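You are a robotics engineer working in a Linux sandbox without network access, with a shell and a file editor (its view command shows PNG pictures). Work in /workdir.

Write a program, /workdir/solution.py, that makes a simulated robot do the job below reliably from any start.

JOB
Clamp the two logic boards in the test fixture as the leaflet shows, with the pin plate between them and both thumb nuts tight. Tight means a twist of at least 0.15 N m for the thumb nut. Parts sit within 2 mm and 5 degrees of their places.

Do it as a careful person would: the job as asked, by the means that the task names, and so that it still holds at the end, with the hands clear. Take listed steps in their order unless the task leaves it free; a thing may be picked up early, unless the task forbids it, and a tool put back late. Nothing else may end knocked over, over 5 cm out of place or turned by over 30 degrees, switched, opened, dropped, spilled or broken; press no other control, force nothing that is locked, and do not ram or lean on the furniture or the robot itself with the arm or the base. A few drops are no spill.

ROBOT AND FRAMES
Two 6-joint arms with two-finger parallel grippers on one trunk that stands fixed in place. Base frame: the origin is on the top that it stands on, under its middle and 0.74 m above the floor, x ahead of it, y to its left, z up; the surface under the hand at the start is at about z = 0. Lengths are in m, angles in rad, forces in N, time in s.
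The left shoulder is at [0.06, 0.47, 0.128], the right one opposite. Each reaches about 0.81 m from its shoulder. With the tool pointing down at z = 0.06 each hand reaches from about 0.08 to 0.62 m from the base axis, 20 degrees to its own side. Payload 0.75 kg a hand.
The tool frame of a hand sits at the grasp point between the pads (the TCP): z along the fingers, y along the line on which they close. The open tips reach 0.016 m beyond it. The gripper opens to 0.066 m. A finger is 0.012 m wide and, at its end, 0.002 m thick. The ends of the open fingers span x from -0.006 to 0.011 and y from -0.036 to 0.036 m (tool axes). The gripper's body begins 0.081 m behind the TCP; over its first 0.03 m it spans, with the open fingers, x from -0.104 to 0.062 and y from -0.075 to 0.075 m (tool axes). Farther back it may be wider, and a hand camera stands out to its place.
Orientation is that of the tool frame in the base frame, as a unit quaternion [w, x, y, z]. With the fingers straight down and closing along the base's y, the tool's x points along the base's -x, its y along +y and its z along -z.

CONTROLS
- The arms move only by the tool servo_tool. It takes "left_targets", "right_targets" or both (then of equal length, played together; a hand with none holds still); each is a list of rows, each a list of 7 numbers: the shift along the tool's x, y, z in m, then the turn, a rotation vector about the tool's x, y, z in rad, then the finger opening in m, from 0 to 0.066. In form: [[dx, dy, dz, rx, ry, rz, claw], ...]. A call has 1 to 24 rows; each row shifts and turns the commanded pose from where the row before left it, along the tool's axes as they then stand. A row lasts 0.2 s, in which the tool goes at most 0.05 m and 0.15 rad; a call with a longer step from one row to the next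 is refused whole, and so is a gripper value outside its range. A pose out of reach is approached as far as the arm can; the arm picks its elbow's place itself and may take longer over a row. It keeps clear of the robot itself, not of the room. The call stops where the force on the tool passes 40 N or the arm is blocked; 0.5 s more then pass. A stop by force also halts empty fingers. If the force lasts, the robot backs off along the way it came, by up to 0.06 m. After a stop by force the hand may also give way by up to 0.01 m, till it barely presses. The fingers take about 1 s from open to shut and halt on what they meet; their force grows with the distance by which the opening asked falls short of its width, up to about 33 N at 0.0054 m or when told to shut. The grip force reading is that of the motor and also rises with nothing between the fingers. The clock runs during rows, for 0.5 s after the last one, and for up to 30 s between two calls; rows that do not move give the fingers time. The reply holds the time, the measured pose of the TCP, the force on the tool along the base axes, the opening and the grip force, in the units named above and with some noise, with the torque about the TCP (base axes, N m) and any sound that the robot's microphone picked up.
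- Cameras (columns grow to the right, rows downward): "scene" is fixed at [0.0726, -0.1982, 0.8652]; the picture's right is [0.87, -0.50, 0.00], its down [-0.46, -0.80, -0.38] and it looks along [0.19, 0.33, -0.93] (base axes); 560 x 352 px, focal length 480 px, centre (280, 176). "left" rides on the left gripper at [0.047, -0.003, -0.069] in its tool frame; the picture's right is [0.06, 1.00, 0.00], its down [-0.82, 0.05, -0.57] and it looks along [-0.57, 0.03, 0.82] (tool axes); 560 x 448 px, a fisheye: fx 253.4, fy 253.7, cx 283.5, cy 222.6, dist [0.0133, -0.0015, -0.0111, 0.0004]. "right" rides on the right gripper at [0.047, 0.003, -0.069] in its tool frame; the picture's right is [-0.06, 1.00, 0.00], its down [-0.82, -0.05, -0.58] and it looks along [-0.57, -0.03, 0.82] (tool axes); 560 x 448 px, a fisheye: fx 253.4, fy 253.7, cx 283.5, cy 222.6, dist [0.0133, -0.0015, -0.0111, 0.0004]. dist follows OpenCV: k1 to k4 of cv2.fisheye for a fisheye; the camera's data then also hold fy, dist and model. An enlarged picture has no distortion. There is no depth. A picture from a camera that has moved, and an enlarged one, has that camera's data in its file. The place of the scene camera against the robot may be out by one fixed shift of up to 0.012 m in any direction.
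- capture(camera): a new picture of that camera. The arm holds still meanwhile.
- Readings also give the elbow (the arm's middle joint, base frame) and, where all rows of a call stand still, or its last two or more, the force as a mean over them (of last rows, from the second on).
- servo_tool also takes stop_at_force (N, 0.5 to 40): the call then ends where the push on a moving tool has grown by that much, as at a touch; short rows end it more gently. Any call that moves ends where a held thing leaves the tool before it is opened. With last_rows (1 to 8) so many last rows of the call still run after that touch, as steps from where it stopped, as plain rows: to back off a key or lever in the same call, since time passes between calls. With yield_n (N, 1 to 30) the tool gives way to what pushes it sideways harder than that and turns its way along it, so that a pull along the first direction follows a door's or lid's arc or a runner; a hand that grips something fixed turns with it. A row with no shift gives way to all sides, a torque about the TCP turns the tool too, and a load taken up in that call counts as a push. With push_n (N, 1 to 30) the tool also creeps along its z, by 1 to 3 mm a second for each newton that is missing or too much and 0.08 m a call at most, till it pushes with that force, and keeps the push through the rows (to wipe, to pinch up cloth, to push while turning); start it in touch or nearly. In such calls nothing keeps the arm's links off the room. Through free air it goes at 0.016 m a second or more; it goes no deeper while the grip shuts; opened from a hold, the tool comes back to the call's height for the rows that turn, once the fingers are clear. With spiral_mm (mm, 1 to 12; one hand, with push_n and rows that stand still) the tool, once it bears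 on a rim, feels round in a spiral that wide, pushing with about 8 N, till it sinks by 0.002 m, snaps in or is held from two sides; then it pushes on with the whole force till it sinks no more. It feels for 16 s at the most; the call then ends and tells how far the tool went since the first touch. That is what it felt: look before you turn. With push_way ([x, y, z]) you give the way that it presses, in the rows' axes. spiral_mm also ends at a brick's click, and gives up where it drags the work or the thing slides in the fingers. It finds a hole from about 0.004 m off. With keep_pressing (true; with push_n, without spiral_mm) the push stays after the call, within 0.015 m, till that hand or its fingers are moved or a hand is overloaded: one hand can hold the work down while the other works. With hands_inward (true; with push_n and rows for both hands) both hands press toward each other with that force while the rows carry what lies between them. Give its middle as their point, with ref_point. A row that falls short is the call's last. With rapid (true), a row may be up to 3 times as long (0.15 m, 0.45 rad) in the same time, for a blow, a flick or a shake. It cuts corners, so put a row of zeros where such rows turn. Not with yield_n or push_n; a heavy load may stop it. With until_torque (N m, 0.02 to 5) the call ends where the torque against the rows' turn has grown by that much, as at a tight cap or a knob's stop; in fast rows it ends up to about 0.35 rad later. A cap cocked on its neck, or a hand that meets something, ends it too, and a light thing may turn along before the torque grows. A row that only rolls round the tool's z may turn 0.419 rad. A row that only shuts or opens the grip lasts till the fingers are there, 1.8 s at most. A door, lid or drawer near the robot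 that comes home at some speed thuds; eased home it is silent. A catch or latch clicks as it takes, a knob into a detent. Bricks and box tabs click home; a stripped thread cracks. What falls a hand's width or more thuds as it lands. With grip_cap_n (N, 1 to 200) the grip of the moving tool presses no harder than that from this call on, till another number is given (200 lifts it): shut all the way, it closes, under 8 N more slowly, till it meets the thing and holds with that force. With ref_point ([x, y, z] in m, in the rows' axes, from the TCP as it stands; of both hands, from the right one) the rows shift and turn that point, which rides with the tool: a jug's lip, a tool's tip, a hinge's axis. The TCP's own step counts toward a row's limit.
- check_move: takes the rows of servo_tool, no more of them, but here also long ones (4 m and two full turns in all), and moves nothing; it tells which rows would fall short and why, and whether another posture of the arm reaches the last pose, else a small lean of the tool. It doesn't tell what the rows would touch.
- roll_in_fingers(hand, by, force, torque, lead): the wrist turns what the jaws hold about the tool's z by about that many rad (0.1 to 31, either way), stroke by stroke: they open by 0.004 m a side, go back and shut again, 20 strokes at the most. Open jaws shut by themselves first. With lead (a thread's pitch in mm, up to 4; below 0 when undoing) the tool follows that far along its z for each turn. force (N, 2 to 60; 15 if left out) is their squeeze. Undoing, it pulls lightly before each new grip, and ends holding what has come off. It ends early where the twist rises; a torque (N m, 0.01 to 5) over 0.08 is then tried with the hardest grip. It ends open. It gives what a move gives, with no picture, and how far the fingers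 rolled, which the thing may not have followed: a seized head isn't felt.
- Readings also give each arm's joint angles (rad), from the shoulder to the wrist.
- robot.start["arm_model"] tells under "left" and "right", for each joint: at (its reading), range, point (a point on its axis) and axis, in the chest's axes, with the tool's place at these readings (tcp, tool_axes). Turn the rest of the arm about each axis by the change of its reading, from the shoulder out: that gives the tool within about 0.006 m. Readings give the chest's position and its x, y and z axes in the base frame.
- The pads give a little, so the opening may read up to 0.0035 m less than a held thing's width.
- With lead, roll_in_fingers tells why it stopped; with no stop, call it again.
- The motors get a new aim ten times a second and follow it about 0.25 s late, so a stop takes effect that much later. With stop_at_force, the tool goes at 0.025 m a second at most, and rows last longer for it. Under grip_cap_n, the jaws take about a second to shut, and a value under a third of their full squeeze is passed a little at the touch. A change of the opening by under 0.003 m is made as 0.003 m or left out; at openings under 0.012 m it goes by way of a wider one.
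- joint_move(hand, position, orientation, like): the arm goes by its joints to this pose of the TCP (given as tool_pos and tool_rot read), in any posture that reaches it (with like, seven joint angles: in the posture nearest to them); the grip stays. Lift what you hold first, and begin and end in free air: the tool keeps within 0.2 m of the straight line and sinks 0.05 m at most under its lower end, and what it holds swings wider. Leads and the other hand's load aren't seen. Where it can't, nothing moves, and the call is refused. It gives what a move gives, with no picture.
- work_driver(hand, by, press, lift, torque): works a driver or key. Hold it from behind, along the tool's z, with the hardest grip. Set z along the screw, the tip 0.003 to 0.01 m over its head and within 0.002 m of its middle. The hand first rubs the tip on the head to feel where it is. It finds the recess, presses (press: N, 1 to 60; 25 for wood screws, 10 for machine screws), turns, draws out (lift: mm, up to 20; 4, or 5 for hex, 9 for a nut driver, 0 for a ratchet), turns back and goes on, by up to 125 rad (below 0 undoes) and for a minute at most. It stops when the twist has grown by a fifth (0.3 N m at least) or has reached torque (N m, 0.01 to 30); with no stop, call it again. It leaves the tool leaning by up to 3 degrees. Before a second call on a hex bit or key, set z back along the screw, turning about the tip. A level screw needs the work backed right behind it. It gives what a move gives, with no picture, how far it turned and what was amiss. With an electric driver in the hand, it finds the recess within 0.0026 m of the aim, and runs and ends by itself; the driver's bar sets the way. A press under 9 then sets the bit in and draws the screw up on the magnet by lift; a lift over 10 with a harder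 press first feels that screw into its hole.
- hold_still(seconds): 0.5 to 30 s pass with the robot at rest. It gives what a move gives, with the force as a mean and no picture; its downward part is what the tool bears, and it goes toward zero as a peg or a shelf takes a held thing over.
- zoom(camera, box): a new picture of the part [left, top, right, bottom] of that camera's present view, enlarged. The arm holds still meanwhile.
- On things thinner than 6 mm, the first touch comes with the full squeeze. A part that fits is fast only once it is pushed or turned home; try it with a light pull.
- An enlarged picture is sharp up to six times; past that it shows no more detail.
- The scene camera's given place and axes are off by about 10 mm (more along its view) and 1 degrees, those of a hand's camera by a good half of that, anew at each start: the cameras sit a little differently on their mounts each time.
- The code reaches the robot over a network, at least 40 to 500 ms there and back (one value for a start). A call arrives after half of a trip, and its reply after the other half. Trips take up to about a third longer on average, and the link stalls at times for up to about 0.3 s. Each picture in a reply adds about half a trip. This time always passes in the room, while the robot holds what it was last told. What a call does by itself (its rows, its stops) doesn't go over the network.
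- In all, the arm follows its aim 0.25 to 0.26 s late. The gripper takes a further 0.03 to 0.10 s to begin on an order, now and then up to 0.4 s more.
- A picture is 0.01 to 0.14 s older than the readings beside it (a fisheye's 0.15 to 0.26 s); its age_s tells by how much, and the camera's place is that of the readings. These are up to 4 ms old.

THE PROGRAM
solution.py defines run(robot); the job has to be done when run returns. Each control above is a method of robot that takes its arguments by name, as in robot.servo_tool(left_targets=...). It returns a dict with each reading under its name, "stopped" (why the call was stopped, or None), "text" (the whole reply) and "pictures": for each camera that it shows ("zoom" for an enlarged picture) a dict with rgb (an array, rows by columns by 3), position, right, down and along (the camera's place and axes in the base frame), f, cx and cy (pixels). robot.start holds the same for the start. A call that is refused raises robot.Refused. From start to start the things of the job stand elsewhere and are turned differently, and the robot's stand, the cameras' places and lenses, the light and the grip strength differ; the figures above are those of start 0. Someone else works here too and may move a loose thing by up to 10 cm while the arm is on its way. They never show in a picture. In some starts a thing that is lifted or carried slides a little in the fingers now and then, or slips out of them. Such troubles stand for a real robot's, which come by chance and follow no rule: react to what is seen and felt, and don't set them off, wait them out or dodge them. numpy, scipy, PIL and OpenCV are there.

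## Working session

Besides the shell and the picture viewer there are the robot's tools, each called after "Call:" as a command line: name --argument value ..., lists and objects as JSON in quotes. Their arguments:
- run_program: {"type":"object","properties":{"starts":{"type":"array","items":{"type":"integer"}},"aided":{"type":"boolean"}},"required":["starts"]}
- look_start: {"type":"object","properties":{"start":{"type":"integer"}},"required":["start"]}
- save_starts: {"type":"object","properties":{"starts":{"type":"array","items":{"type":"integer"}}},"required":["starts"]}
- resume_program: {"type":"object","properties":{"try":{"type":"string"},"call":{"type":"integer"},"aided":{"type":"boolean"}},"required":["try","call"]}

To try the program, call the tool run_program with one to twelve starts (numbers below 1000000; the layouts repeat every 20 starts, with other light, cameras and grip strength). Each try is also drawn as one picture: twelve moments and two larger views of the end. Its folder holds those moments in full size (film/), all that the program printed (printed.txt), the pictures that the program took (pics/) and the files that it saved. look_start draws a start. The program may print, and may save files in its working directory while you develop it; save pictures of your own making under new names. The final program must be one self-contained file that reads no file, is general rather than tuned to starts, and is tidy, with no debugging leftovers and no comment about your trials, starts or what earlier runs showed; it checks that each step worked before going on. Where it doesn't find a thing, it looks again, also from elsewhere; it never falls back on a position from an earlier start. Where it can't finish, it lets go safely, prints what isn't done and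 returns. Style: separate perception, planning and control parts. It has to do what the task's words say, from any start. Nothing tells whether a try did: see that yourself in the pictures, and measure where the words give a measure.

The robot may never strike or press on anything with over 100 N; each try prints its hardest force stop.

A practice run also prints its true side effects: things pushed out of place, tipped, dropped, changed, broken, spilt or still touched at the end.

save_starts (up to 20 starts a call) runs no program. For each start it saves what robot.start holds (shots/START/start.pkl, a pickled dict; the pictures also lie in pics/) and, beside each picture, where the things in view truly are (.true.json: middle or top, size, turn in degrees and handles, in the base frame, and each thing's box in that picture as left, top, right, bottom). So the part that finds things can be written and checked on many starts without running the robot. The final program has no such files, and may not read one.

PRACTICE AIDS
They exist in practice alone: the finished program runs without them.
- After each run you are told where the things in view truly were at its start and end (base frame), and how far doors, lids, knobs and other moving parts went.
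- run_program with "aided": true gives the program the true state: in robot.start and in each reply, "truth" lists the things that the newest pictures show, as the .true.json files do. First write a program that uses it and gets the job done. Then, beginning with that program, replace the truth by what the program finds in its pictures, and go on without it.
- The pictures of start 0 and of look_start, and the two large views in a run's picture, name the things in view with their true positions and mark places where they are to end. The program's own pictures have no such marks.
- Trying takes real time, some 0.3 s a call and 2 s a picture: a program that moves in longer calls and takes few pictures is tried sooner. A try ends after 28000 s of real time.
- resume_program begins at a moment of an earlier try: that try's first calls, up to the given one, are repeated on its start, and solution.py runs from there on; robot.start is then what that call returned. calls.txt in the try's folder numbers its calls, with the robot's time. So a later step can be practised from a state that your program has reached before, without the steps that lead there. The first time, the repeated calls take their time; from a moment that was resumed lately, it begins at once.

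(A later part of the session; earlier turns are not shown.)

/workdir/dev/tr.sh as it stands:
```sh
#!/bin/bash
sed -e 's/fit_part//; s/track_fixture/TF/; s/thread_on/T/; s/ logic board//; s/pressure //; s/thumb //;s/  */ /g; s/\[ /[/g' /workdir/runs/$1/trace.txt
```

```bash
cd /workdir; cat src/20_planning.py
```

```text
# ======================================================================================
# Planning: kinematics, paths and grips
# ======================================================================================

class Trouble(Exception):
    """A step did not work out."""


class PartLost(Trouble):
    """A look round from every side has not shown a part."""


class FixtureLost(Trouble):
    """The fixture is not where it was."""


def gap(start, end):
    """The shift and rotation vector that lead from one pose to another, in the base's axes."""
    return np.r_[end[:3, 3] - start[:3, 3], rotation_vector(end[:3, :3] @ start[:3, :3].T)]


def bearing(start, end):
    return np.arctan2(end[1] - start[1], end[0] - start[0])


class Chain:
    """An arm's kinematics, from the model in robot.start."""

    def __init__(self, start, side):
        model = start['arm_model'][side]
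        self.used = [i for i, axis in enumerate(model['axis']) if any(axis)]
        chest = pose(Rotation.from_matrix(np.transpose(start['chest axes'])).as_matrix(), start['chest position'])
        self.points = transform(chest, np.array(model['point'])[self.used])
        self.axes = np.array(model['axis'])[self.used] @ chest[:3, :3].T
        self.axes /= np.linalg.norm(self.axes, axis=1)[:, None]
        self.home = np.array(model['at'])[self.used]
        self.limits = np.array(model['range'])[self.used]
        self.tool = chest @ pose(Rotation.from_matrix(np.transpose(model['tool_axes'])).as_matrix(), model['tcp'])
        self.shoulder = self.points[1]

    def forward(self, joints):
        """The tool's pose and its Jacobian (base axes)."""
        frame, points, axes = np.eye(4), [], []
        turns = Rotation.from_rotvec(self.axes * (joints - self.home)[:, None]).as_matrix()
        for turn, point, axis in zip(turns, self.points, self.axes):
            points.append(transform(frame, point))
            axes.append(frame[:3, :3] @ axis)
            frame = frame @ pose(turn, point - turn @ point)
        frame = frame @ self.tool
        return frame, np.hstack([np.cross(axes, frame[:3, 3] - np.array(points)), axes]).T

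    def follow(self, target, joints):
        """The joint angles near the given ones that reach a pose, or None."""
        for _ in range(30):
            frame, jacobian = self.forward(joints)
            error = gap(frame, target)
            if np.abs(error).max() < 1e-5:
                return joints
            step = np.linalg.solve(jacobian.T @ jacobian + 1e-6 * np.eye(6), jacobian.T @ error)
            joints = joints + step * min(1, 0.4 / np.abs(step).max())
        return None

    def solve(self, target, margin=0.03):
        """The elbow-up joint angles that reach a pose and keep this far from their limits, or None."""
        seed = self.home.copy()
        swing = bearing(self.shoulder, target[:3, 3]) - bearing(self.shoulder, self.tool[:3, 3])
        seed[0] += wrap(swing) * self.axes[0, 2]
        seed[5] += wrap(yaw_of(target) - yaw_of(self.tool) - swing) * self.axes[5, 2]
        joints = self.follow(target, seed)
        if joints is None:
            return None
        joints[5] = wrap(joints[5])
        inside = (joints > self.limits[:, 0] + margin) & (joints < self.limits[:, 1] - margin)
        return joints if inside.all() else None

    def within_reach(self, target):
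        """A pose, drawn in a little toward the shoulder if it lies too far out."""
        inward = (self.shoulder - target[:3, 3]) * (1, 1, 0)
        nearer = (pose(place=share * inward) @ target for share in (0, 0.02, 0.05, 0.1))
        return next((frame for frame in nearer if self.solve(frame) is not None), target)

    def path(self, joints, target, stride):
        """Joint angles, row by row, that take the tool along a straight line and ease in and out."""
        end = self.solve(target)
        if end is None:
            raise Trouble('a pose is out of reach')
        start = self.forward(joints)[0]
        shift, change = target[:3, 3] - start[:3, 3], end - joints
        turn = max(*np.abs(change), abs(change[0]) + abs(change[5]),
                   *(np.linalg.norm(self.forward(angles)[1][3:] @ change) for angles in np.linspace(joints, end, 4)))
        count = int(max(np.linalg.norm(shift) / stride, turn / 0.085)) + 1
        steps = []
        for time in np.arange(1, count + 1) / count:
            share = time * time * (3 - 2 * time)
            between = joints + share * change
            steps.append(self.follow(pose(self.forward(between)[0][:3, :3], start[:3, 3] + share * shift), between))
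            if steps[-1] is None:
                raise Trouble('a path leaves the reach of the arm')
        return steps

    def yaw_for_roll(self, place, roll):
        """The yaw that the tool has, pointing down at a place, with the wrist rolled this far."""
        return bearing(self.shoulder, place) + np.pi - roll


POINTING_DOWN = pose(np.diag([1.0, -1.0, -1.0]))
TRAVEL_HEIGHT = 95 * MM     # of the TCP over the fixture's foot
STROKE = 2.6                # the wrist turns a nut from -STROKE to STROKE
MOST_LEAN = 20 * DEG        # of the gripper over the bench, so that its body clears the studs
FIXTURE_SIZE = (132 * MM, 80 * MM)
GRIPPER_BODY = [(x, y, -81 * MM) for x in (-104 * MM, 62 * MM) for y in (-75 * MM, 75 * MM)]
TRUNK_ROOM = 30 * MM        # round the base's axis
WORK_DEPTH = 0.14           # ahead of the fixture; beyond it stands the leaflet
# The studs and pins, each as a point on its axis and its radius.
UPRIGHTS = np.array([(x, 0, 42, 7) for x in (-STUD_X, STUD_X)] + [(x, y, 42, 2) for x, y in PINS]) * MM


def grip_pose(part, yaw, pitch=0.0):
    """The tool's pose in the frame of a part that it holds. A round part lies on the wrist's axis."""
    tip = (TIP_MIDDLE if part.turns else 0, 0, TIP_REACH)
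    return (flat(z=part.grip_height, yaw=yaw) @ POINTING_DOWN
            @ pose(rotation([0, pitch, 0])) @ pose(place=np.negative(tip)))


def gripped_as(part, frame):
    """The pose that the grip assumes for a part: its own, or if it leans too far, one round its lower edge."""
    axis, excess = np.cross(frame[:3, 2], (0, 0, 1)), max(tilt_of(frame) - MOST_LEAN * (not part.fallen), 0)
    turn = rotation(excess * axis / (np.linalg.norm(axis) + 1e-9)) @ frame[:3, :3]
    depth = part.size[2] / 2 + part.size[1] / 2 * abs(turn[:, 2] @ frame[:3, 1])
    return pose(turn, middle_of(part, frame)) @ flat(z=-depth)


def clear_opening(part):
    """The opening with which the fingers pass on both sides of a part."""
    return part.size[1] + 12 * MM


def strain(hand, tools):
    """How awkward these tool poses are for an arm; infinite if one is out of reach."""
    total = 0.0
    for tool in tools:
        joints = hand.chain.solve(hand.as_read(tool), margin=0.12)
        if joints is None:
            return np.inf
        total += 0.1 / joints[2] + 0.02 * joints[5] ** 2
    return total / len(tools)


def room_at(points, fixture, things):
    """How far the nearest of these points is, sideways, from the fixture and from other things."""
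    outlines = [(FIXTURE_SIZE, fixture)] + [(thing.part.size[:2], thing.frame) for thing in things]
    return min((np.abs(transform(inverse(frame), points)[:, :2]) - np.divide(size, 2)).max(1).min()
               for size, frame in outlines)


def room_at_uprights(tool, opening, fixture):
    """How far the fingers stay from the fixture's studs and pins, sideways."""
    x, y, _ = transform(inverse(tool) @ fixture, UPRIGHTS[:, :3]).T
    beside = np.maximum(np.abs(x - 2 * MM) - 11 * MM, np.abs(np.abs(y) - opening / 2 - 3 * MM) - 8 * MM)
    return (beside - UPRIGHTS[:, 3]).min()


def into_trunk(tool):
    """How far the gripper's body reaches into the room that the trunk needs."""
    low, high = np.min(GRIPPER_BODY, 0), np.max(GRIPPER_BODY, 0)
    axis = transform(inverse(tool), (0, 0, transform(tool, (0, 0, low[2]))[2]))
    return max(TRUNK_ROOM - np.maximum(low - axis, axis - high)[:2].max(), 0)


def crowding(tool, opening, fixture, things):
    """How near the fingers come to other things and the gripper to the trunk, and how far it leaves the work area."""
    fingers = transform(tool, [(x, side * (opening / 2 + out), TIP_REACH) for side in (-1, 1)
                               for x, out in ((-7 * MM, 3 * MM), (12 * MM, 8 * MM))])
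    overhang = np.linalg.norm(transform(tool, GRIPPER_BODY)[:, :2] - fixture[:2, 3], axis=1).max() - 0.18
    return (np.clip(1 - room_at(fingers, fixture, things) / (10 * MM), 0, 2) + 3 * max(overhang, 0)
            + np.clip(1 - room_at_uprights(tool, opening, fixture) / (3 * MM), 0, 4) + into_trunk(tool) / (10 * MM))


@dataclass
class Plan:
    hand: object
    thing: Thing
    grip: np.ndarray        # the tool in the part's frame
    goal: np.ndarray        # the part's place in the fixture's frame, at height 0

    def repeats(self, other):
        """Whether both plans bring the same hand to the fixture in the same way."""
        return self.hand is other.hand and np.allclose(self.goal @ self.grip, other.goal @ other.grip, atol=0.03)

    def lookout(self):
        """The tool's pose, high over the part, from which it is looked at before the grip."""
        over = levelled(self.thing.frame) @ self.grip
        return raised(over, max(self.hand.ground + TRAVEL_HEIGHT - over[2, 3], 40 * MM))

    def from_goal(self, frame):
        """A pose of the hand's map, in the frame of the goal."""
        return inverse(self.hand.fixture @ self.goal) @ frame

    def is_detour(self):
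        """Whether the part is only to be set down beside the fixture."""
        return room_at([self.goal[:3, 3]], flat(), []) > 0

    def swing(self):
        """How far a flat part has to be turned on its way to the goal."""
        return abs(yaw_of(self.from_goal(self.thing.frame))) * bool(self.thing.part.turns)


def ways_to_place(hand, part, places):
    """The grips and goals among which a hand can choose, each with its cost."""
    for place in places:
        if part.turns:
            for aside, pitch, yaw, turn in product((0, -20, 20), (0, -8, 8, -16, 16), (0, np.pi), range(part.turns)):
                grip = flat(x=aside * MM) @ grip_pose(part, yaw, pitch * DEG)
                yield grip, place @ flat(yaw=turn * np.pi), abs(pitch * DEG) + abs(aside) / 40
        else:
            at_stud = hand.chain.yaw_for_roll((hand.fixture @ place)[:3, 3], -STROKE) - yaw_of(hand.fixture)
            for yaw in np.arange(0, 360, 30) * DEG:
                yield grip_pose(part, yaw), place @ flat(yaw=at_stud - yaw), 0.0


def is_threaded(part, relative):
    """Whether a pose, given in the frame of the part's goal, is on the pins or studs."""
    return (not part.fallen and np.hypot(*relative[:2, 3]) < 10 * MM and tilt_of(relative) < 15 * DEG
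            and part.seat - 8 * MM < relative[2, 3] < part.guide_top + 8 * MM)


def choose_plan(hands, choices, places, things, failed):
    """The easiest way to bring one of these things to one of these places. One that is there goes first."""
    best, least = None, np.inf
    for hand, thing in product(hands, choices):
        part, others = thing.part, [other for other in things if other is not thing]
        start = gripped_as(part, thing.frame)
        ways = [] if part.fallen else list(ways_to_place(hand, part, places))
        for grip, goal, cost in ways + list(detours(hand, thing, others)):
            plan = Plan(hand, thing, grip, goal)
            cost += 0.15 * plan.swing() + 0.06 * sum(map(plan.repeats, failed)) ** 2
            if not is_threaded(part, plan.from_goal(thing.frame)):
                cost += 10 + crowding(start @ grip, clear_opening(part), hand.fixture, others)
            if cost < least:
                tools = [start @ grip, hand.fixture @ raised(goal, part.seat) @ grip]
                tools += [raised(tool, hand.ground + TRAVEL_HEIGHT - tool[2, 3]) for tool in tools]
                cost += strain(hand, tools) if np.isfinite(strain(hand, [plan.lookout()])) else np.inf
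            if cost < least:
                best, least = plan, cost
    if best is None:
        raise Trouble(f'neither hand can bring the {choices[0].part.name} to its place')
    return best


def release_pose(plan, held, place):
    """The tool's pose, turned as for the planned grip, that brings the middle of a held part to a place."""
    part, tool = plan.thing.part, place @ plan.grip
    return pose(place=middle_of(part, place) - middle_of(part, tool @ held)) @ tool


def misplacement(part, relative):
    """How far the worse end of a part lies from its goal, sideways."""
    ends = np.array([(side * 0.4 * part.size[0] * bool(part.turns), 0, 0) for side in (-1, 1)])
    turn = wrap(yaw_of(relative), 2 * np.pi / max(part.turns, 1))
    return np.linalg.norm(transform(flat(*relative[:2, 3], 0, turn), ends) - ends, axis=1).max()


def is_seated(part, relative):
    """Whether a pose, given in the frame of the part's goal, is the part's seat."""
    return (misplacement(part, relative) < 1.8 * MM and abs(relative[2, 3] - part.seat) < 2 * MM
            and tilt_of(relative) < 3.5 * DEG)


# --------------------------------------------------------------------------------------
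# Freeing a fallen part that the fingers cannot get round
# --------------------------------------------------------------------------------------

def nearest_wall(point, fixture):
    """The foot of the fixture's side next to a point (x along it, y outward), and half its length."""
    walls = [(fixture @ flat(yaw=k * np.pi / 2) @ flat(y=FIXTURE_SIZE[1 - k % 2] / 2), FIXTURE_SIZE[k % 2] / 2)
             for k in range(4)]
    return max(walls, key=lambda wall: transform(inverse(wall[0]), point)[1])


def propped_at(patch, fixture):
    """The rough pose of a flat part that leans on the fixture, if a patch lies along its side, else None."""
    wall, half = nearest_wall(patch[:3, 3], fixture)
    relative = inverse(wall) @ patch
    x, y, _ = relative[:3, 3]
    if abs(x) < half + 10 * MM and -8 * MM < y < 14 * MM and abs(relative[0, 0]) > 0.95:
        return tilted(wall @ flat(x, 5 * MM, 13 * MM), (-55, 0), 0)
    return None


def is_propped(thing, fixture):
    """Whether a flat part stands on its long edge and leans on the fixture."""
    relative = inverse(nearest_wall(thing.frame[:3, 3], fixture)[0]) @ thing.frame
    return (thing.part.turns > 0 and relative[1, 2] > np.sin(28 * DEG) and abs(relative[0, 0]) > 0.9
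            and -8 * MM < relative[1, 3] < 20 * MM and relative[2, 3] < DECK + 2 * MM)


@dataclass
class Shove:
    """A way to move a part with the fingers' ends."""
    tool: np.ndarray        # the pose in which they are set down
    opening: float
    way: np.ndarray         # the level direction in which they then go
    length: float
    cost: float             # mostly the room that is missing, in m

    def likeness(self, other):
        return max(self.way @ other.way, 0) * (apart(self.tool, other.tool) < 15 * MM)

    def into_trunk(self):
        return max(into_trunk(pose(place=far * self.way) @ self.tool) for far in np.linspace(0, self.length, 4))


def tips_at(point, like):
    """The tool's pose with the fingers' ends at a point, turned like another."""
    return pose(like[:3, :3], point) @ pose(place=(-TIP_MIDDLE, 0, -TIP_REACH))


def shortfall(frame, xs, ys, wanted, fixture, things):
    """How much of the wanted room is missing at a grid of points in a frame."""
    return max(wanted - room_at(transform(frame, list(product(xs, ys, [0]))), fixture, things), 0)


def pushes(plan, *surroundings):
    """Pushes against an end of a part, till its sides have passed what stands next to them."""
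    (length, width, _), fixture = plan.thing.part.size, plan.hand.fixture
    grip, inner = levelled(plan.thing.frame) @ plan.grip, (-width / 4, width / 4)
    beside = [side * (width / 2 + out * MM) for side in (-1, 1) for out in (4, 12)]
    for turn, veer, far in product((0, np.pi), np.array([0, -10, 10]) * DEG, np.arange(15, 70, 10) * MM):
        ahead = flat(*plan.thing.frame[:2, 3], plan.hand.ground, yaw_of(grip) + turn)
        start, way = ahead @ flat(x=-length / 2 - 13 * MM, yaw=veer), np.linspace(0, far, 6)
        landing = shortfall(start, (-7 * MM, 9 * MM), inner, 2 * MM, *surroundings)
        fingers = shortfall(start, way + 15 * MM, [0], 25 * MM, *surroundings)
        front = shortfall(ahead, way + length / 2, inner, 2 * MM, *surroundings)
        sides = shortfall(ahead, (far - 8 * MM, far + 8 * MM), beside, 8 * MM, *surroundings)
        outward = apart(ahead @ flat(x=far), fixture) - apart(ahead, fixture)
        cost = 3 * landing + 0.2 * fingers + front + sides + 0.05 * far + 0.02 * outward
        yield Shove(tips_at(start[:3, 3], grip), 12 * MM, start[:3, 0], far + 11 * MM, cost)


def drags(plan, *surroundings):
    """Drags with the fingers on a part's top. They go any way, but the fingers may slide."""
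    part, frame, far = plan.thing.part, plan.thing.frame, 25 * MM
    tool = tips_at(transform(frame, (0, 0, part.size[2])), levelled(frame) @ plan.grip)
    points = transform(frame, np.vstack([hull(part) * (share, 1, 0) for share in (0, 0.3, 0.6, 1)]))
    for way in circle(0, 0, 0, 1)[:, 0]:
        yield Shove(tool, 0.0, way, far, 10 * MM + 0.3 * (far - room_at(points + far * way, *surroundings)))


def slides(plan, *surroundings):
    """Pushes along the fixture's foot that take a propped part past the corner, where it falls flat."""
    part, frame = plan.thing.part, plan.thing.frame
    wall, half = nearest_wall(frame[:3, 3], plan.hand.fixture)
    middle, end = (inverse(wall) @ frame)[0, 3], part.size[0] / 2
    for sign, past in product((-1, 1), (15 * MM, 30 * MM, end + 5 * MM)):
        start, far = middle - sign * (end + 18 * MM), half + past - sign * middle
        landing = shortfall(wall, [start], [12 * MM], 8 * MM, *surroundings)
        front = shortfall(wall, middle + sign * (end + np.linspace(0, far, 8)), [12 * MM], 8 * MM, *surroundings)
        cost = 3 * landing + front + 0.1 * far - 0.2 * past
        for stance, beside in ((gripped_as(part, frame), 4 * MM), (levelled(frame), 11 * MM)):
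            tool = tips_at(transform(wall, (start, beside, 0)), stance @ plan.grip)
            yield Shove(tool, 0.0, sign * wall[:3, 0], far + 16 * MM, cost + 2 * beside)


def choose_shove(plan, things, earlier):
    """The shove that frees a part best. One that was tried where the part still lies counts less."""
    hand, thing = plan.hand, plan.thing
    if is_propped(thing, hand.fixture):
        kinds = [slides]
    else:
        kinds = [pushes, drags] if middle_of(thing.part, thing.frame)[2] < hand.ground + 14 * MM else [drags]
    return min((shove for kind in kinds for shove in kind(plan, hand.fixture, things)),
               key=lambda shove: shove.cost + 2 * shove.into_trunk() + 10 * MM * sum(map(shove.likeness, earlier)))


# --------------------------------------------------------------------------------------
# Detours: turning a fallen part right way up, or passing a nut to the other hand
# --------------------------------------------------------------------------------------

HANDOVER = flat(y=-75 * MM)     # a place that both hands reach, in the fixture's frame
GRIP_PITCH, RELEASE_PITCH = 30 * DEG, -45 * DEG     # as far as the gripper's body lets it lean over the bench
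FLIP_PITCH, FLIP_TURN = 20 * DEG, 102 * DEG         # the lean in which a flat part is gripped, and the turn from there
# The tool's pose from which it then tips over its end, in the frame of the place where it lands.
TIPPING = flat(x=-27 * MM, z=73 * MM) @ grip_pose(UPTURNED[PLATE], 0, FLIP_PITCH - FLIP_TURN)
FIXTURE_TOPS = np.vstack([rectangle(-66, 66, 40, 20, 5), rectangle(-65, 65, 19, 50, 5)]
                         + [circle(x, 0, 66, 13) for x in (-STUD_X, STUD_X)])[:, 0] * MM


def cramping(tool, fixture):
    """How far a leaning gripper, open round a nut, reaches into the room of the fixture, the leaflet or the trunk."""
    x, y, z = transform(inverse(tool) @ fixture, FIXTURE_TOPS).T
    behind = TIP_REACH - z
    front, back, side = (np.interp(behind / MM, (0, 86, 90), sizes) * MM
                         for sizes in ((10, 30, 70), (2, 40, 112), (22, 70, 83)))
    into_fixture = np.min([front - x, back + x, side - np.abs(y), behind], 0).max()
    into_leaflet = ((transform(tool, GRIPPER_BODY) - fixture[:3, 3]) @ (1, 0, -0.5)).max() - WORK_DEPTH
    return max(into_fixture, into_leaflet, into_trunk(tool))


def before_tipping(tool):
    """The tool's pose in which a flat part is still carried level, over the one in which it is let go."""
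    return raised(tool @ pose(rotation([0, FLIP_TURN, 0])), 22 * MM)


def clearing(hand, things, stances, length=0.0):
    """A free place of some length beside the fixture, in its frame, at which the tool can take these poses."""
    def cost(place):
        frame = hand.fixture @ place
        tools = [frame @ stance for stance in stances]
        lacks = [shortfall(frame, np.linspace(-length, length, 3) / 2, [0], 35 * MM, hand.fixture, things)]
        lacks += [cramping(tool, hand.fixture) for tool in tools]
        return sum(lacks) / (10 * MM) + strain(hand, tools + [raised(tool, TRAVEL_HEIGHT) for tool in tools])

    side = np.sign(transform(inverse(hand.fixture), hand.chain.shoulder)[0])
    places = product((150, 170, 190), range(-30, 71, 20), range(0, 360, 45))
    return min((flat(side * x * MM, y * MM, 0, yaw * DEG) for x, y, yaw in places), key=cost)


def detours(hand, thing, things):
    """Like ways_to_place, but dearer. A leaning gripper reaches farther, and rolls a nut by leaning the other way."""
    part, yaws = thing.part, [np.pi] if thing.part.turns else np.arange(0, 360, 30) * DEG
    if part is NUT:
        goal = HANDOVER @ flat(yaw=yaw_of(thing.frame) - yaw_of(hand.fixture))
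        for lean, yaw in product(np.array([0, 12, 24]) * DEG, yaws):
            yield grip_pose(part, yaw, -lean), goal, 20 + 3 * lean
    elif part in UPTURNED.values():
        place = clearing(hand, things, [before_tipping(TIPPING), TIPPING], part.size[0])
        for yaw in (0, np.pi):
            grip = flat(yaw=yaw) @ flat(x=-22 * MM) @ grip_pose(part, 0, FLIP_PITCH)
            cramp = cramping(gripped_as(part, thing.frame) @ grip, hand.fixture)
            yield grip, place @ TIPPING @ inverse(grip), 20 + max(cramp, 0) / MM
    elif part.fallen:
        place = clearing(hand, things, [grip_pose(NUT_ON_EDGE, 0, pitch) for pitch in (GRIP_PITCH, RELEASE_PITCH)])
        for less, yaw in product(np.array([0, 10, 20, 30, 50, 65]) * DEG, yaws):
            grip = grip_pose(part, yaw, GRIP_PITCH - less)
            goal = place @ grip_pose(part, 0, RELEASE_PITCH) @ inverse(grip)
            goal[:3, 3] += middle_of(NUT, place) - middle_of(part, goal)
            yield grip, goal, 20 + 3 * less + cramping(gripped_as(part, thing.frame) @ grip, hand.fixture) / MM
```

```bash
cd /workdir; cat dev/runpics.py; dev/tr.sh 061_start15 | grep -v "TEXT \['hardest" | grep -v "TEXT \['stops" | sed -n '/^\[79\]/,/^\[93\]/p' | cut -c1-200; dev/tr.sh 061_start15 | grep -v "TEXT \['hardest" | grep -v "TEXT \['stops" | sed -n '/^\[145\]/,$p' | grep -v '^ #' | grep -E -B3 -A3 "PRINT|TEXT" | cut -c1-300; cat dev/debug.py | head -80
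```

```text
import sys,glob,cv2,numpy as np,os
# usage: runpics.py RUN from to step
fs=sorted(glob.glob(f'/workdir/runs/{sys.argv[1]}/pics/*zoom.png'),key=lambda f:int(os.path.basename(f).split('_')[0]))[int(sys.argv[2]):int(sys.argv[3]) or None:int(sys.argv[4])]
out=[]
for f in fs:
    o=cv2.resize(cv2.imread(f),(190,190),interpolation=cv2.INTER_AREA);cv2.putText(o,os.path.basename(f)[:-9],(3,14),0,.5,(0,255,255));out.append(o)
while len(out)%8: out.append(out[0]*0)
cv2.imwrite('/workdir/pics/a.png',np.vstack([np.hstack(out[i:i+8]) for i in range(0,len(out),8)]))
[79] l approach/travel step [-122.2 174. -188.1] miss [0.3 -0. 0.5] F [0.9 -2.3 0.8] p 0.0 w 66.0
 #38 pic27@80 approach/identify/find_either_face/find_part: green [1.3 0.6 5.4 0.6 0.1 0.2] n=197 share=0.88
 #39 pic27@80 approach/identify/find_either_face/find_part: green [0. 0. 0. 0.2 0.1 -0. ] n=159 share=0.70
 #40 pic27@80 approach/identify/find_either_face/find_part: green S [1.2 0.6 4.3 0.5 -0.3 0.1] n=79 share=0.58
 #41 pic27@80 approach/identify/find_either_face/find_part: green S [-0. 0. -0. 0.1 -0.1 -0. ] n=82 share=0.60
[81] l approach/travel step [10.4 8.9 -0.5] miss [-1. 0.4 0.4] F [1. -1.8 -0.1] p -0.9 w 66.0
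 #42 pic28@82 approach/identify/find_either_face/find_part: green [0.2 0. 0.2 0.6 0.3 -0. ] n=200 share=0.89
 #43 pic28@82 approach/identify/find_either_face/find_part: green [0. -0. 0. -0.1 0.1 -0. ] n=163 share=0.72
 #44 pic28@82 approach/identify/find_either_face/find_part: green S [0.1 0. -0.9 0.4 0.1 -0.1] n=76 share=0.56
 #45 pic28@82 approach/identify/find_either_face/find_part: green S [0. 0. -0.1 0.2 -0.1 0. ] n=82 share=0.60
[83] l take/pick_up/reach/settle step [1.8 -1.4 -55.9] miss [0.6 0.7 0.5] F [0.8 -0.6 1.6] p 0.0 w 42.0
 #46 pic29@84 take/pick_up/follow/track_part: green [-0.4 -1.3 0.3 -0.1 0.3 0.3] n=199 share=0.88
 -- green in fixture [-208.6 -41.3 -0.4] tilt [-0.7 -0.2] | in hand [3.8 0.4 40.3]
[85] l take/pick_up/straddle/lower step [0.1 0.4 -3.4] miss [0. 0. 0.6] F [0.5 -0.1 0.6] p -1.0 w 42.0
[86] l take/pick_up/straddle/lower step [-0. -0.1 -3.9] miss [-0.2 -0. 0.5] F [1. -0.7 0.9] p -0.7 w 42.0
[87] l take/pick_up/straddle/lower step [0.2 -0. -3.9] miss [-0.2 -0.2 -0.3] F [-0.5 -0.4 1.9] p 0.3 w 42.0
[88] l take/pick_up/straddle/lower step [0.2 0.2 -3.1] miss [-0.3 0.3 -0. ] F [-1.3 -1. 1.1] p -0.5 w 42.0
[89] l take/pick_up/straddle/lower step [0.3 -0.4 -3.3] miss [0.1 -0.1 0.6] F [0.4 -1.7 2.1] p 0.5 w 42.0
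[90] l take/pick_up/straddle/lower step [-0.1 0.1 -4. ] miss [-0.1 0.8 -0.6] F [-0.4 -0.6 1.3] p -0.3 w 42.0
[91] l take/pick_up/straddle/settle step [0.2 -0.9 -2.4] miss [0. 0.5 0.1] F [0.5 -1.2 1.1] p -0.5 w 42.0
[92] l take/pick_up/straddle/lower step [-0. -0.5 -3.1] miss [0. 0.3 1.5] F [-0.9 2.2 14.4] p 12.8 w 42.1
[93] l opening (0.033,) -> 34.0 g 2.4 F [0.6 6.3 7.1]
[210] r turn_over/pick_up/lift step [0. 0. 15.] miss [0.4 0.2 -0.6] F [0.6 0.3 -2.3] p -2.3 w 37.3
[211] r turn_over/travel/rise step [0. 0. 58.1] miss [-0.3 -1.1 0.8] F [-0.2 1.5 -2.2] p -2.2 w 37.3
[213] r turn_over/travel step [1.9 35.9 4.2] miss [1. 1.1 -0.5] F [-1.3 -3.9 -0.7] p -0.7 w 37.3
[214] TEXT ["right hand out of reach, approached as far as the arm can: row 23 (row 23: the arm would meet the robot's body; short by 0.0 m and 0.087 rad)", 'stops so far: 3, the hardest at 51 N']
[215] r turn_over/travel step [-1. -1.1 -4.5] miss [5.7 -0.6 12.3] F [0.7 3.2 -1.1] p -1.1 w 37.3
PRINT pin plate: the right arm fell short
[218] r let_go/put_down/travel step [-5.7 -36.6 -11.8] miss [0.2 -0.4 -0.6] F [0.4 3. -0.1] p 0.0 w 37.3
[219] r let_go/put_down/travel step [-0.2 0.4 -66.1] miss [0.6 -0.3 16. ] F [0.4 -0.7 0.2] p 0.3 w 0.0
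PRINT pin plate: the right arm stopped in row 6 (right hand): the held thing left the tool; the commanded pose is now the measured one
[220] r run/run/let_go/rise step [0. 0. 50.7] miss [1.3 2.2 3.6] F [0.2 -0.4 -2.2] p -2.1 w 0.0
[222] r approach/search/vantages/travel step [75.3 -6.7 183.4] miss [0.8 -0.1 -0.7] F [-1.6 -2.9 -1.3] p -1.2 w 65.8
[226] r approach/travel step [-88.7 33.1 -186.8] miss [0.5 0.2 -0.7] F [0.5 -0.1 2.9] p 0.4 w 65.8
--
[280] r opening (0.066,) -> 66.0 g 0.1 F [0.3 -0.8 -1.1]
[281] r turn_over/travel/rise step [0. 0. 16.3] miss [-2.2 -0.8 0.2] F [0.6 0. -2.5] p -3.6 w 66.0
[283] r turn_over/travel step [1.6 0.6 4.8] miss [0. -0.3 -3.5] F [0.8 5. 0.5] p -0.6 w 66.0
PRINT blue: INJECTED flip
[284] r approach/search/vantages/travel step [25.4 -6.6 186.2] miss [-1.3 -1. 1. ] F [-0.8 -0.8 -2.1] p -3.2 w 66.0
[287] r approach/travel step [-40.4 -33.7 -188.7] miss [0.1 0.3 0.7] F [-0.4 1. 0.7] p 0.0 w 66.0
[289] r turn_over/pick_up/reach/settle step [-2.3 0.9 -58.4] miss [-1.4 -0.4 0. ] F [0.2 0.3 1. ] p 0.0 w 42.0
PRINT blue: lost sight of the blue logic board
[291] r run/run/let_go/rise step [0. 0. 57.7] miss [-1. -0.6 0.7] F [0.7 1.1 -2.8] p -3.8 w 42.0
[292] r approach/search/vantages/travel step [46.3 34.5 187. ] miss [0.2 -0.8 -1.4] F [-1.4 -2.8 -1.9] p -2.9 w 66.0
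[295] r approach/travel step [-40.6 1. -186.3] miss [-0.7 -0.3 -0.7] F [-0.1 -0.9 1.5] p 0.0 w 66.0
--
[317] r opening (0.066,) -> 66.0 g 0.0 F [0.4 -0.8 -0.2]
[318] r turn_over/travel/rise step [0. 0. 18.6] miss [-0.1 -0.1 -0.4] F [0.2 1.7 -1.6] p -2.5 w 66.0
[320] r turn_over/travel step [0.2 0.3 5.4] miss [0.4 -1.3 -1.4] F [1.6 2.4 -0.7] p -1.6 w 66.0
PRINT blue: it had fallen on its face
[321] r approach/search/vantages/travel step [12.1 6.6 184.1] miss [-0.6 -2. 0.1] F [-2.1 -2.3 -1.5] p -2.4 w 66.0
[324] r approach/travel step [-11.9 12. -187.8] miss [-0.5 -1.2 -1.5] F [0.4 -0.1 1. ] p 0.0 w 66.0
[326] r take/pick_up/reach/settle step [-7.5 -3.9 -55.3] miss [2.2 -0.4 1.7] F [0.9 2.3 -0.8] p 0.0 w 42.0
--
 ^^^^^^^^^^^^^
<run_path>._Enough

PRINT GUARD: too many pictures
# ---- development logger (not part of the final program) ----
import pickle as _pickle, traceback as _tb, inspect as _inspect
_LOG=[];_PICS=[];_N=[0];_OUT=open('trace.txt','w')
np.set_printoptions(suppress=True,precision=1,linewidth=200)
def _say(*a): print(*a,file=_OUT,flush=True)
def _d6(a,b): return difference(a,b)/np.repeat([MM,DEG],3)
def _where(): return '/'.join(f.function for f in _inspect.stack(0)[2:7][::-1] if not f.function.startswith(('_','<','w_','persist','move','mount')))
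_REPLAY=None
_CALLS=[];_MOVES=[]
def _pack(r): return {**{k:v for k,v in r.items() if k not in('pictures','truth')},'pictures':{c:{**{k:v for k,v in p.items() if k!='rgb'},'png':cv2.imencode('.png',np.asarray(p['rgb'],np.uint8))[1]} for c,p in r.get('pictures',{}).items()}}
def _unpack(r): return {**r,'pictures':{c:{**p,'rgb':cv2.imdecode(p['png'],1)} for c,p in r['pictures'].items()}}
class _Proxy:
    def __init__(s,r):
        s.r=r;s.Refused=r.Refused;s.old=[]
        if _REPLAY:
            calls=_pickle.load(open(f'/workdir/runs/{_REPLAY[0]}/log.pkl','rb'))[2];s.start=_unpack(calls[0][2]);s.old=calls[1:_REPLAY[1]+1]
        else: s.start=r.start
        _CALLS.append(('start',{},_pack(s.start)))
    def __getattr__(s,n):
        def w_(**k):
            if s.old:
                e=s.old.pop(0);assert e[0]==n,(e[0],n,_N[0]);out=_unpack(e[2])
                if not s.old: _say('=========== live')
            else:
                try: out=getattr(s.r,n)(**k)
                except s.Refused as e: _say('REFUSED',n,e);raise
            _N[0]+=1;_CALLS.append((n,k,_pack(out)))
            extra=[l for l in out['text'].split('\n') if not l.startswith(('chest','left_','right_','clock','left joints','right joints'))]
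            if n not in('servo_tool','zoom','capture','joint_move'):
                h=k.get('hand','left');_say(f'[{_N[0]}]',n,k,'->',extra,[out.get(h+x) for x in('_tool_pos','_ft_force','_moment','_grip_width','_joint angles')],out.get('clock'))
            elif n in('servo_tool','joint_move') and extra: _say(f'[{_N[0]}]  TEXT',extra)
            return out
        return w_
_vi=View.__init__
def _view_init(s,picture,gain):
    _vi(s,picture,gain);s.k=len(_PICS);s.call=_N[0]
    ps=_CALLS[-1][2]['pictures'];_PICS.append((next((p for p in ps.values() if np.array_equal(p['position'],picture['position'])),None),gain))
View.__init__=_view_init
def _wrap(name):
    f=globals()[name]
    def w_(view,*a,**k):
        hid=cv2.imencode('.png',view.hidden)[1];out=f(view,*a,**k)
        args=[(x.name+('' if not x.fallen else ' S' if x.turns else ' D')) if isinstance(x,Part) else [(p.part.name,p.frame) for p in x] if isinstance(x,(list,tuple)) and len(x) and isinstance(x[0],Thing) else list(x) if isinstance(x,list) else x.patches if isinstance(x,Lettering) else x for x in a]
        guess=a[1][0] if name=='fit_part' else next(x for x in a if isinstance(x,np.ndarray))
        _LOG.append((name,view.k,hid,args,k,(out.frame,out.support,out.share),_where()))
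        _say(f'  #{len(_LOG)-1} pic{view.k}@{view.call} {_where()}:{name} {args[0] if name=="fit_part" else ""} {_d6(guess,out.frame)} n={out.support} share={out.share:.2f}')
        return out
    globals()[name]=w_
for _n in ('fit_part','track_fixture','acquire_fixture','find_tool'): _wrap(_n)
_go=Arm.go
def _go2(s,target,*a,**k):
    r0=s.reading;q0=s.joints
    try:
        _go(s,target,*a,**k);_MOVES.append((s.side,_where(),q0,s.chain.solve(target),s.chain.follow(s.command,s.joints),s.joints,np.hypot(*(s.reading[:2,3]-s.chain.shoulder[:2])),s.reading,target,k.get('free',True),s.force))
    finally: _say(f'[{_N[0]}] {s.side[0]} {_where()} step {gap(r0,target)[:3]*1e3} miss {gap(target,s.reading)[:3]*1e3} F {s.force} p {s.pressing:.1f} w {s.width*1e3:.1f}')
Arm.go=_go2
_so=Arm.set_opening
def _so2(s,*a,**k):
    _so(s,*a,**k);_say(f'[{_N[0]}] {s.side[0]} opening {a} -> {s.width*1e3:.1f} g {_CALLS[-1][2][s.side+"_grasp_force"]} F {s.force}')
Arm.set_opening=_so2
_sight=Bench.sight
def _sight2(s,hand,part,*a,**k):
    f=_sight(s,hand,part,*a,**k);rel=inverse(hand.fixture)@f
    _say(f'  == {part.name} in fixture {rel[:3,3]*1e3} tilt {rel[:2,2]/DEG} yaw {yaw_of(rel)/DEG:.1f} | fixture {hand.fixture[:3,3]*1e3} {yaw_of(hand.fixture)/DEG:.1f} lean {rotation_vector(hand.lean)/DEG} | in hand {(inverse(hand.tool)@f)[:3,3]*1e3}')
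    return f
Bench.sight=_sight2
_roll=Arm.roll
def _roll2(s,angle,*a,**k):
    out=_roll(s,angle,*a,**k)
    _say(f'[{_N[0]}] {s.side[0]} {_where()} roll {angle:.2f} -> q6 {s.wrist:.2f} twist {s.twist:.3f} pos {s.reading[:3,3]*1e3} F {s.force} w {s.width*1e3:.1f}');return out
Arm.roll=_roll2
_follow=Bench.follow
def _follow2(s,hand,part,*a,**k):
    f=_follow(hand,part,*a,**k);rel=inverse(hand.fixture)@f
    if 'sight' not in _where(): _say(f'  -- {part.name} in fixture {rel[:3,3]*1e3} tilt {rel[:2,2]/DEG} | in hand {(inverse(hand.tool)@f)[:3,3]*1e3}')
    return f
Bench.follow=_follow2
_print=print
def print(*a,**k):
    if 'file' not in k: _say('PRINT',*a)
```

```bash
cd /workdir; sed -n 1,220p src/40_job.py
```

```text
# ======================================================================================
# The job
# ======================================================================================

ATTEMPTS = 12
SEARCHES = 3
TOUCH = 3.0             # N
PITCH = 1.0 * MM
THREAD_START = STUD_TOP - 3.3 * MM
RUN_DOWN_TWIST = 0.10   # N m; a nut that resists this much has met the bar
TIGHT_TWIST = 0.15      # N m
AIMED_TWIST = 0.23      # N m


class Job:
    def __init__(self, robot):
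        self.hands = [Hand(robot, side) for side in ('right', 'left')]
        self.bench = Bench(self.hands)
        self.tried = []         # the plans that were begun for the present step
        self.shoves = []        # the ways in which its part was moved to make room
        self.home = None        # where the part of this step last lay level
        self.held = None        # its pose in the tool's frame while it is carried
        self.to_do = [GREEN, PLATE, BLUE, BAR, NUT, NUT]

    def run(self):
        try:
            for hand in self.hands:
                hand.jump(hand.own_side(*PARKING))
            for hand in self.hands:
                self.bench.survey(hand)
            while self.to_do:
                self.persist(self.to_do[0])
                self.to_do.pop(0)
        except Trouble as trouble:
            print(f'Gave up: {trouble}. Not done:', ', '.join(part.name for part in self.to_do))
        else:
            print('Done: the boards are clamped and both thumb nuts are tight.')
        self.clear_hands()

    def persist(self, part):
        """Does one step of the leaflet, starting it afresh whenever something goes wrong."""
        self.tried, self.shoves, self.home, fixture_lost, searches = [], [], None, False, 0
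        for _ in range(ATTEMPTS):
            try:
                self.let_go()
                if fixture_lost:
                    self.bench.search_fixture(self.bench.active)
                    fixture_lost = False
                return self.mount_part(part) if part.turns else self.mount_nut()
            except Trouble as trouble:
                print(f'{part.name}: {trouble}')
                fixture_lost |= isinstance(trouble, FixtureLost)
                searches += isinstance(trouble, PartLost)
                if searches == SEARCHES:
                    raise
        raise Trouble(f'the {part.name} would not go on')

    def clear_hands(self):
        for step in (self.let_go, lambda: self.bench.use(None)):
            try:
                step()
            except Trouble as trouble:
                print(f'While clearing the hands: {trouble}')

    def let_go(self):
        """Puts down what is carried, frees the fingers and lifts the hand clear."""
        hand = self.bench.active
        if hand is None:
            return
        if self.held is not None and self.grips(hand, self.tried[-1].thing.part):
            self.put_down(self.tried[-1])
        self.held = None
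        if hand.opening == 0 and hand.width > 2 * MM:
            hand.set_opening(min(hand.width + 10 * MM, FULL_OPENING))
        hand.rise()

    # ----------------------------------------------------------------------------------
    # Taking and placing
    # ----------------------------------------------------------------------------------

    @staticmethod
    def grips(hand, part):
        return hand.opening == 0 and 0.8 * part.size[1] < hand.width < part.size[1] + 2 * MM

    def close_on(self, hand, part):
        hand.set_opening(0)
        if not self.grips(hand, part):
            raise Trouble('the fingers did not close on it')

    @staticmethod
    def reach(hand, tool, sideways, upward):
        hand.settle(tool, sideways, upward)
        if hand.blocked:
            raise Trouble('something is in the way')

    def approach(self, part, places):
        """Brings a hand over a loose part, and gives a plan that suits how the part lies now."""
        for leeway in np.array([5, 10, 20, 20, 20, 20, 20]) * MM:
            self.bench.search(part)
            plan = choose_plan(self.hands, self.bench.lying(part), places, self.bench.obstacles(), self.tried)
            hand, expected = plan.hand, plan.thing
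            self.bench.use(hand)
            hand.opening = FULL_OPENING
            hand.travel(plan.lookout())
            plan.thing = self.bench.identify(hand, part, expected.frame)
            self.bench.loose.remove(expected)
            if plan.thing is not None:
                self.bench.loose.append(plan.thing)
                if plan.thing.lies_like(expected, leeway):
                    self.tried.append(plan)
                    return plan
        raise Trouble('it does not stay where it was seen')

    def take(self, plan):
        """Picks up a loose part and measures how it lies in the fingers."""
        self.pick_up(plan)
        hand = plan.hand
        self.held = inverse(hand.tool) @ self.bench.follow(hand, plan.thing.part, hand.tool @ self.held)
        if tilt_of(plan.grip @ self.held) > 8 * DEG or (plan.grip @ self.held)[2, 3] < -8 * MM:
            raise Trouble('it sits badly in the fingers')

    def pick_up(self, plan):
        hand, thing, part = plan.hand, plan.thing, plan.thing.part
        self.bench.loose.remove(thing)
        if is_propped(thing, hand.fixture):
            self.make_room(plan)
            raise Trouble('it was leaning on the fixture')
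        hand.opening = clear_opening(part)
        base, middle = gripped_as(part, thing.frame), middle_of(part, thing.frame)
        highest = STUD_TOP if room_at([middle], hand.fixture, []) < 18 * MM else DECK
        hover = max(middle[2] + part.size[2] / 2 + 8 * MM, hand.ground + highest + 4 * MM)
        self.reach(hand, base @ flat(z=hover - base[2, 3] - part.grip_height) @ plan.grip, 2 * MM, 3 * MM)
        thing.frame = self.bench.follow(hand, part, thing.frame)
        self.bench.note_pad(thing)
        lies_level = tilt_of(thing.frame) < 6 * DEG and thing.frame[2, 3] < hand.ground + 14 * MM
        if self.home is None or lies_level or part.fallen:
            self.home = levelled(thing.frame)
        if not self.straddle(plan):
            self.make_room(plan)
            raise Trouble('there was no room for the fingers')
        self.close_on(hand, part)
        self.held = inverse(hand.tool) @ thing.frame
        self.held[1, 3] -= middle_of(part, self.held)[1]
        hand.lift(15 * MM)

    @staticmethod
    def straddle(plan):
        """Lowers the fingers beside a part, closer to it if they meet something. Tells whether they got there."""
        hand, part = plan.hand, plan.thing.part
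        base = gripped_as(part, plan.thing.frame)
        tool = base @ plan.grip
        beside = tool @ flat(z=min(part.grip_height - 2 * MM, 0))
        if hand.lower(beside @ flat(z=-3 * MM)):
            hand.settle(beside, (1.2 if part.turns else 0.7) * MM, 1.2 * MM)
            if not hand.blocked and hand.lower(tool):
                return True
        hand.set_opening(part.size[1] + 3 * MM)
        hand.lower(tool)
        return transform(inverse(base) @ hand.tool, (0, 0, TIP_REACH))[2] < 0.6 * part.size[2]

    def make_room(self, plan):
        """Shoves a part away from what keeps the fingers from it."""
        hand, shove = plan.hand, choose_shove(plan, self.bench.obstacles(), self.shoves)
        self.shoves.append(shove)
        hand.rise()
        hand.set_opening(shove.opening)
        hand.travel(raised(shove.tool, DECK + 4 * MM))
        hand.lower(raised(shove.tool, -6 * MM))
        hand.wipe(shove.length * shove.way, TOUCH)
        hand.lift(25 * MM)

    def put_down(self, plan):
        """Sets the carried part down where it last lay level, or else where it was taken."""
        hand, thing, part = plan.hand, plan.thing, plan.thing.part
        place = facing(part, self.home, thing.frame)
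        if np.isinf(strain(hand, [release_pose(plan, self.held, raised(place, rise)) for rise in (0, TRAVEL_HEIGHT)])):
            place = levelled(thing.frame)
        tool = release_pose(plan, self.held, place)
        overhang = place[2, 3] - transform(tool @ self.held, hull(part))[:, 2].min()
        hand.travel(tool @ flat(z=-overhang - 7 * MM))
        hand.lower(tool)
        self.bench.loose.append(Thing(part, place))

    def thread_on(self, plan, lowest):
        """Brings the carried part over its pins or studs and down them, to about this height."""
        hand, part = plan.hand, plan.thing.part

        def tool_at(height, aside=0.0):
            return hand.fixture @ flat(y=aside, z=height) @ plan.goal @ inverse(self.held)

        # From straight above, the bar would hide the fixture.
        hand.travel(tool_at(part.guide_top + (16 if part.turns else 30) * MM, 20 * MM * (part is BAR)))
        for _ in range(30):
            if not self.grips(hand, part):
                raise Trouble('it slipped out of the fingers')
            frame = self.bench.sight(hand, part, hand.tool @ self.held)
            self.held = inverse(hand.tool) @ frame
            relative = plan.from_goal(frame)
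            height, off = relative[2, 3], misplacement(part, relative)
            floor = max(lowest, part.ledge + 1.5 * MM + TIP_REACH - (tool_at(0)[2, 3] - hand.ground))
            if height < floor + 1.2 * MM and off < 1.5 * MM:
                self.held = None
                return frame
            if hand.pressing > TOUCH and height < part.guide_top + 3 * MM:
                hand.lift(2.5 * MM)
                hand.settle(tool_at(height + 2.5 * MM), 0.5 * MM, 1.5 * MM, free=height > part.guide_top - 1 * MM)
            elif height > part.guide_top + 8 * MM or (height > part.guide_top and off > 0.9 * MM):
                self.reach(hand, tool_at(part.guide_top + 3.5 * MM), 0.6 * MM, 1.5 * MM)
            else:
                step = height - 5 * MM if height < part.guide_top - 1 * MM else part.guide_top - 3.5 * MM
                hand.move(tool_at(max(step, floor - 0.5 * MM)), stride=3 * MM, free=False)
        raise Trouble('it does not go down its guides')

    @staticmethod
    def draw_back(hand, part):
        hand.set_opening(clear_opening(part))
        hand.lift(25 * MM)

    def turn_over(self, plan):
        """Stands a flat part on end, a little past upright, and lets it tip onto its proper face."""
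```

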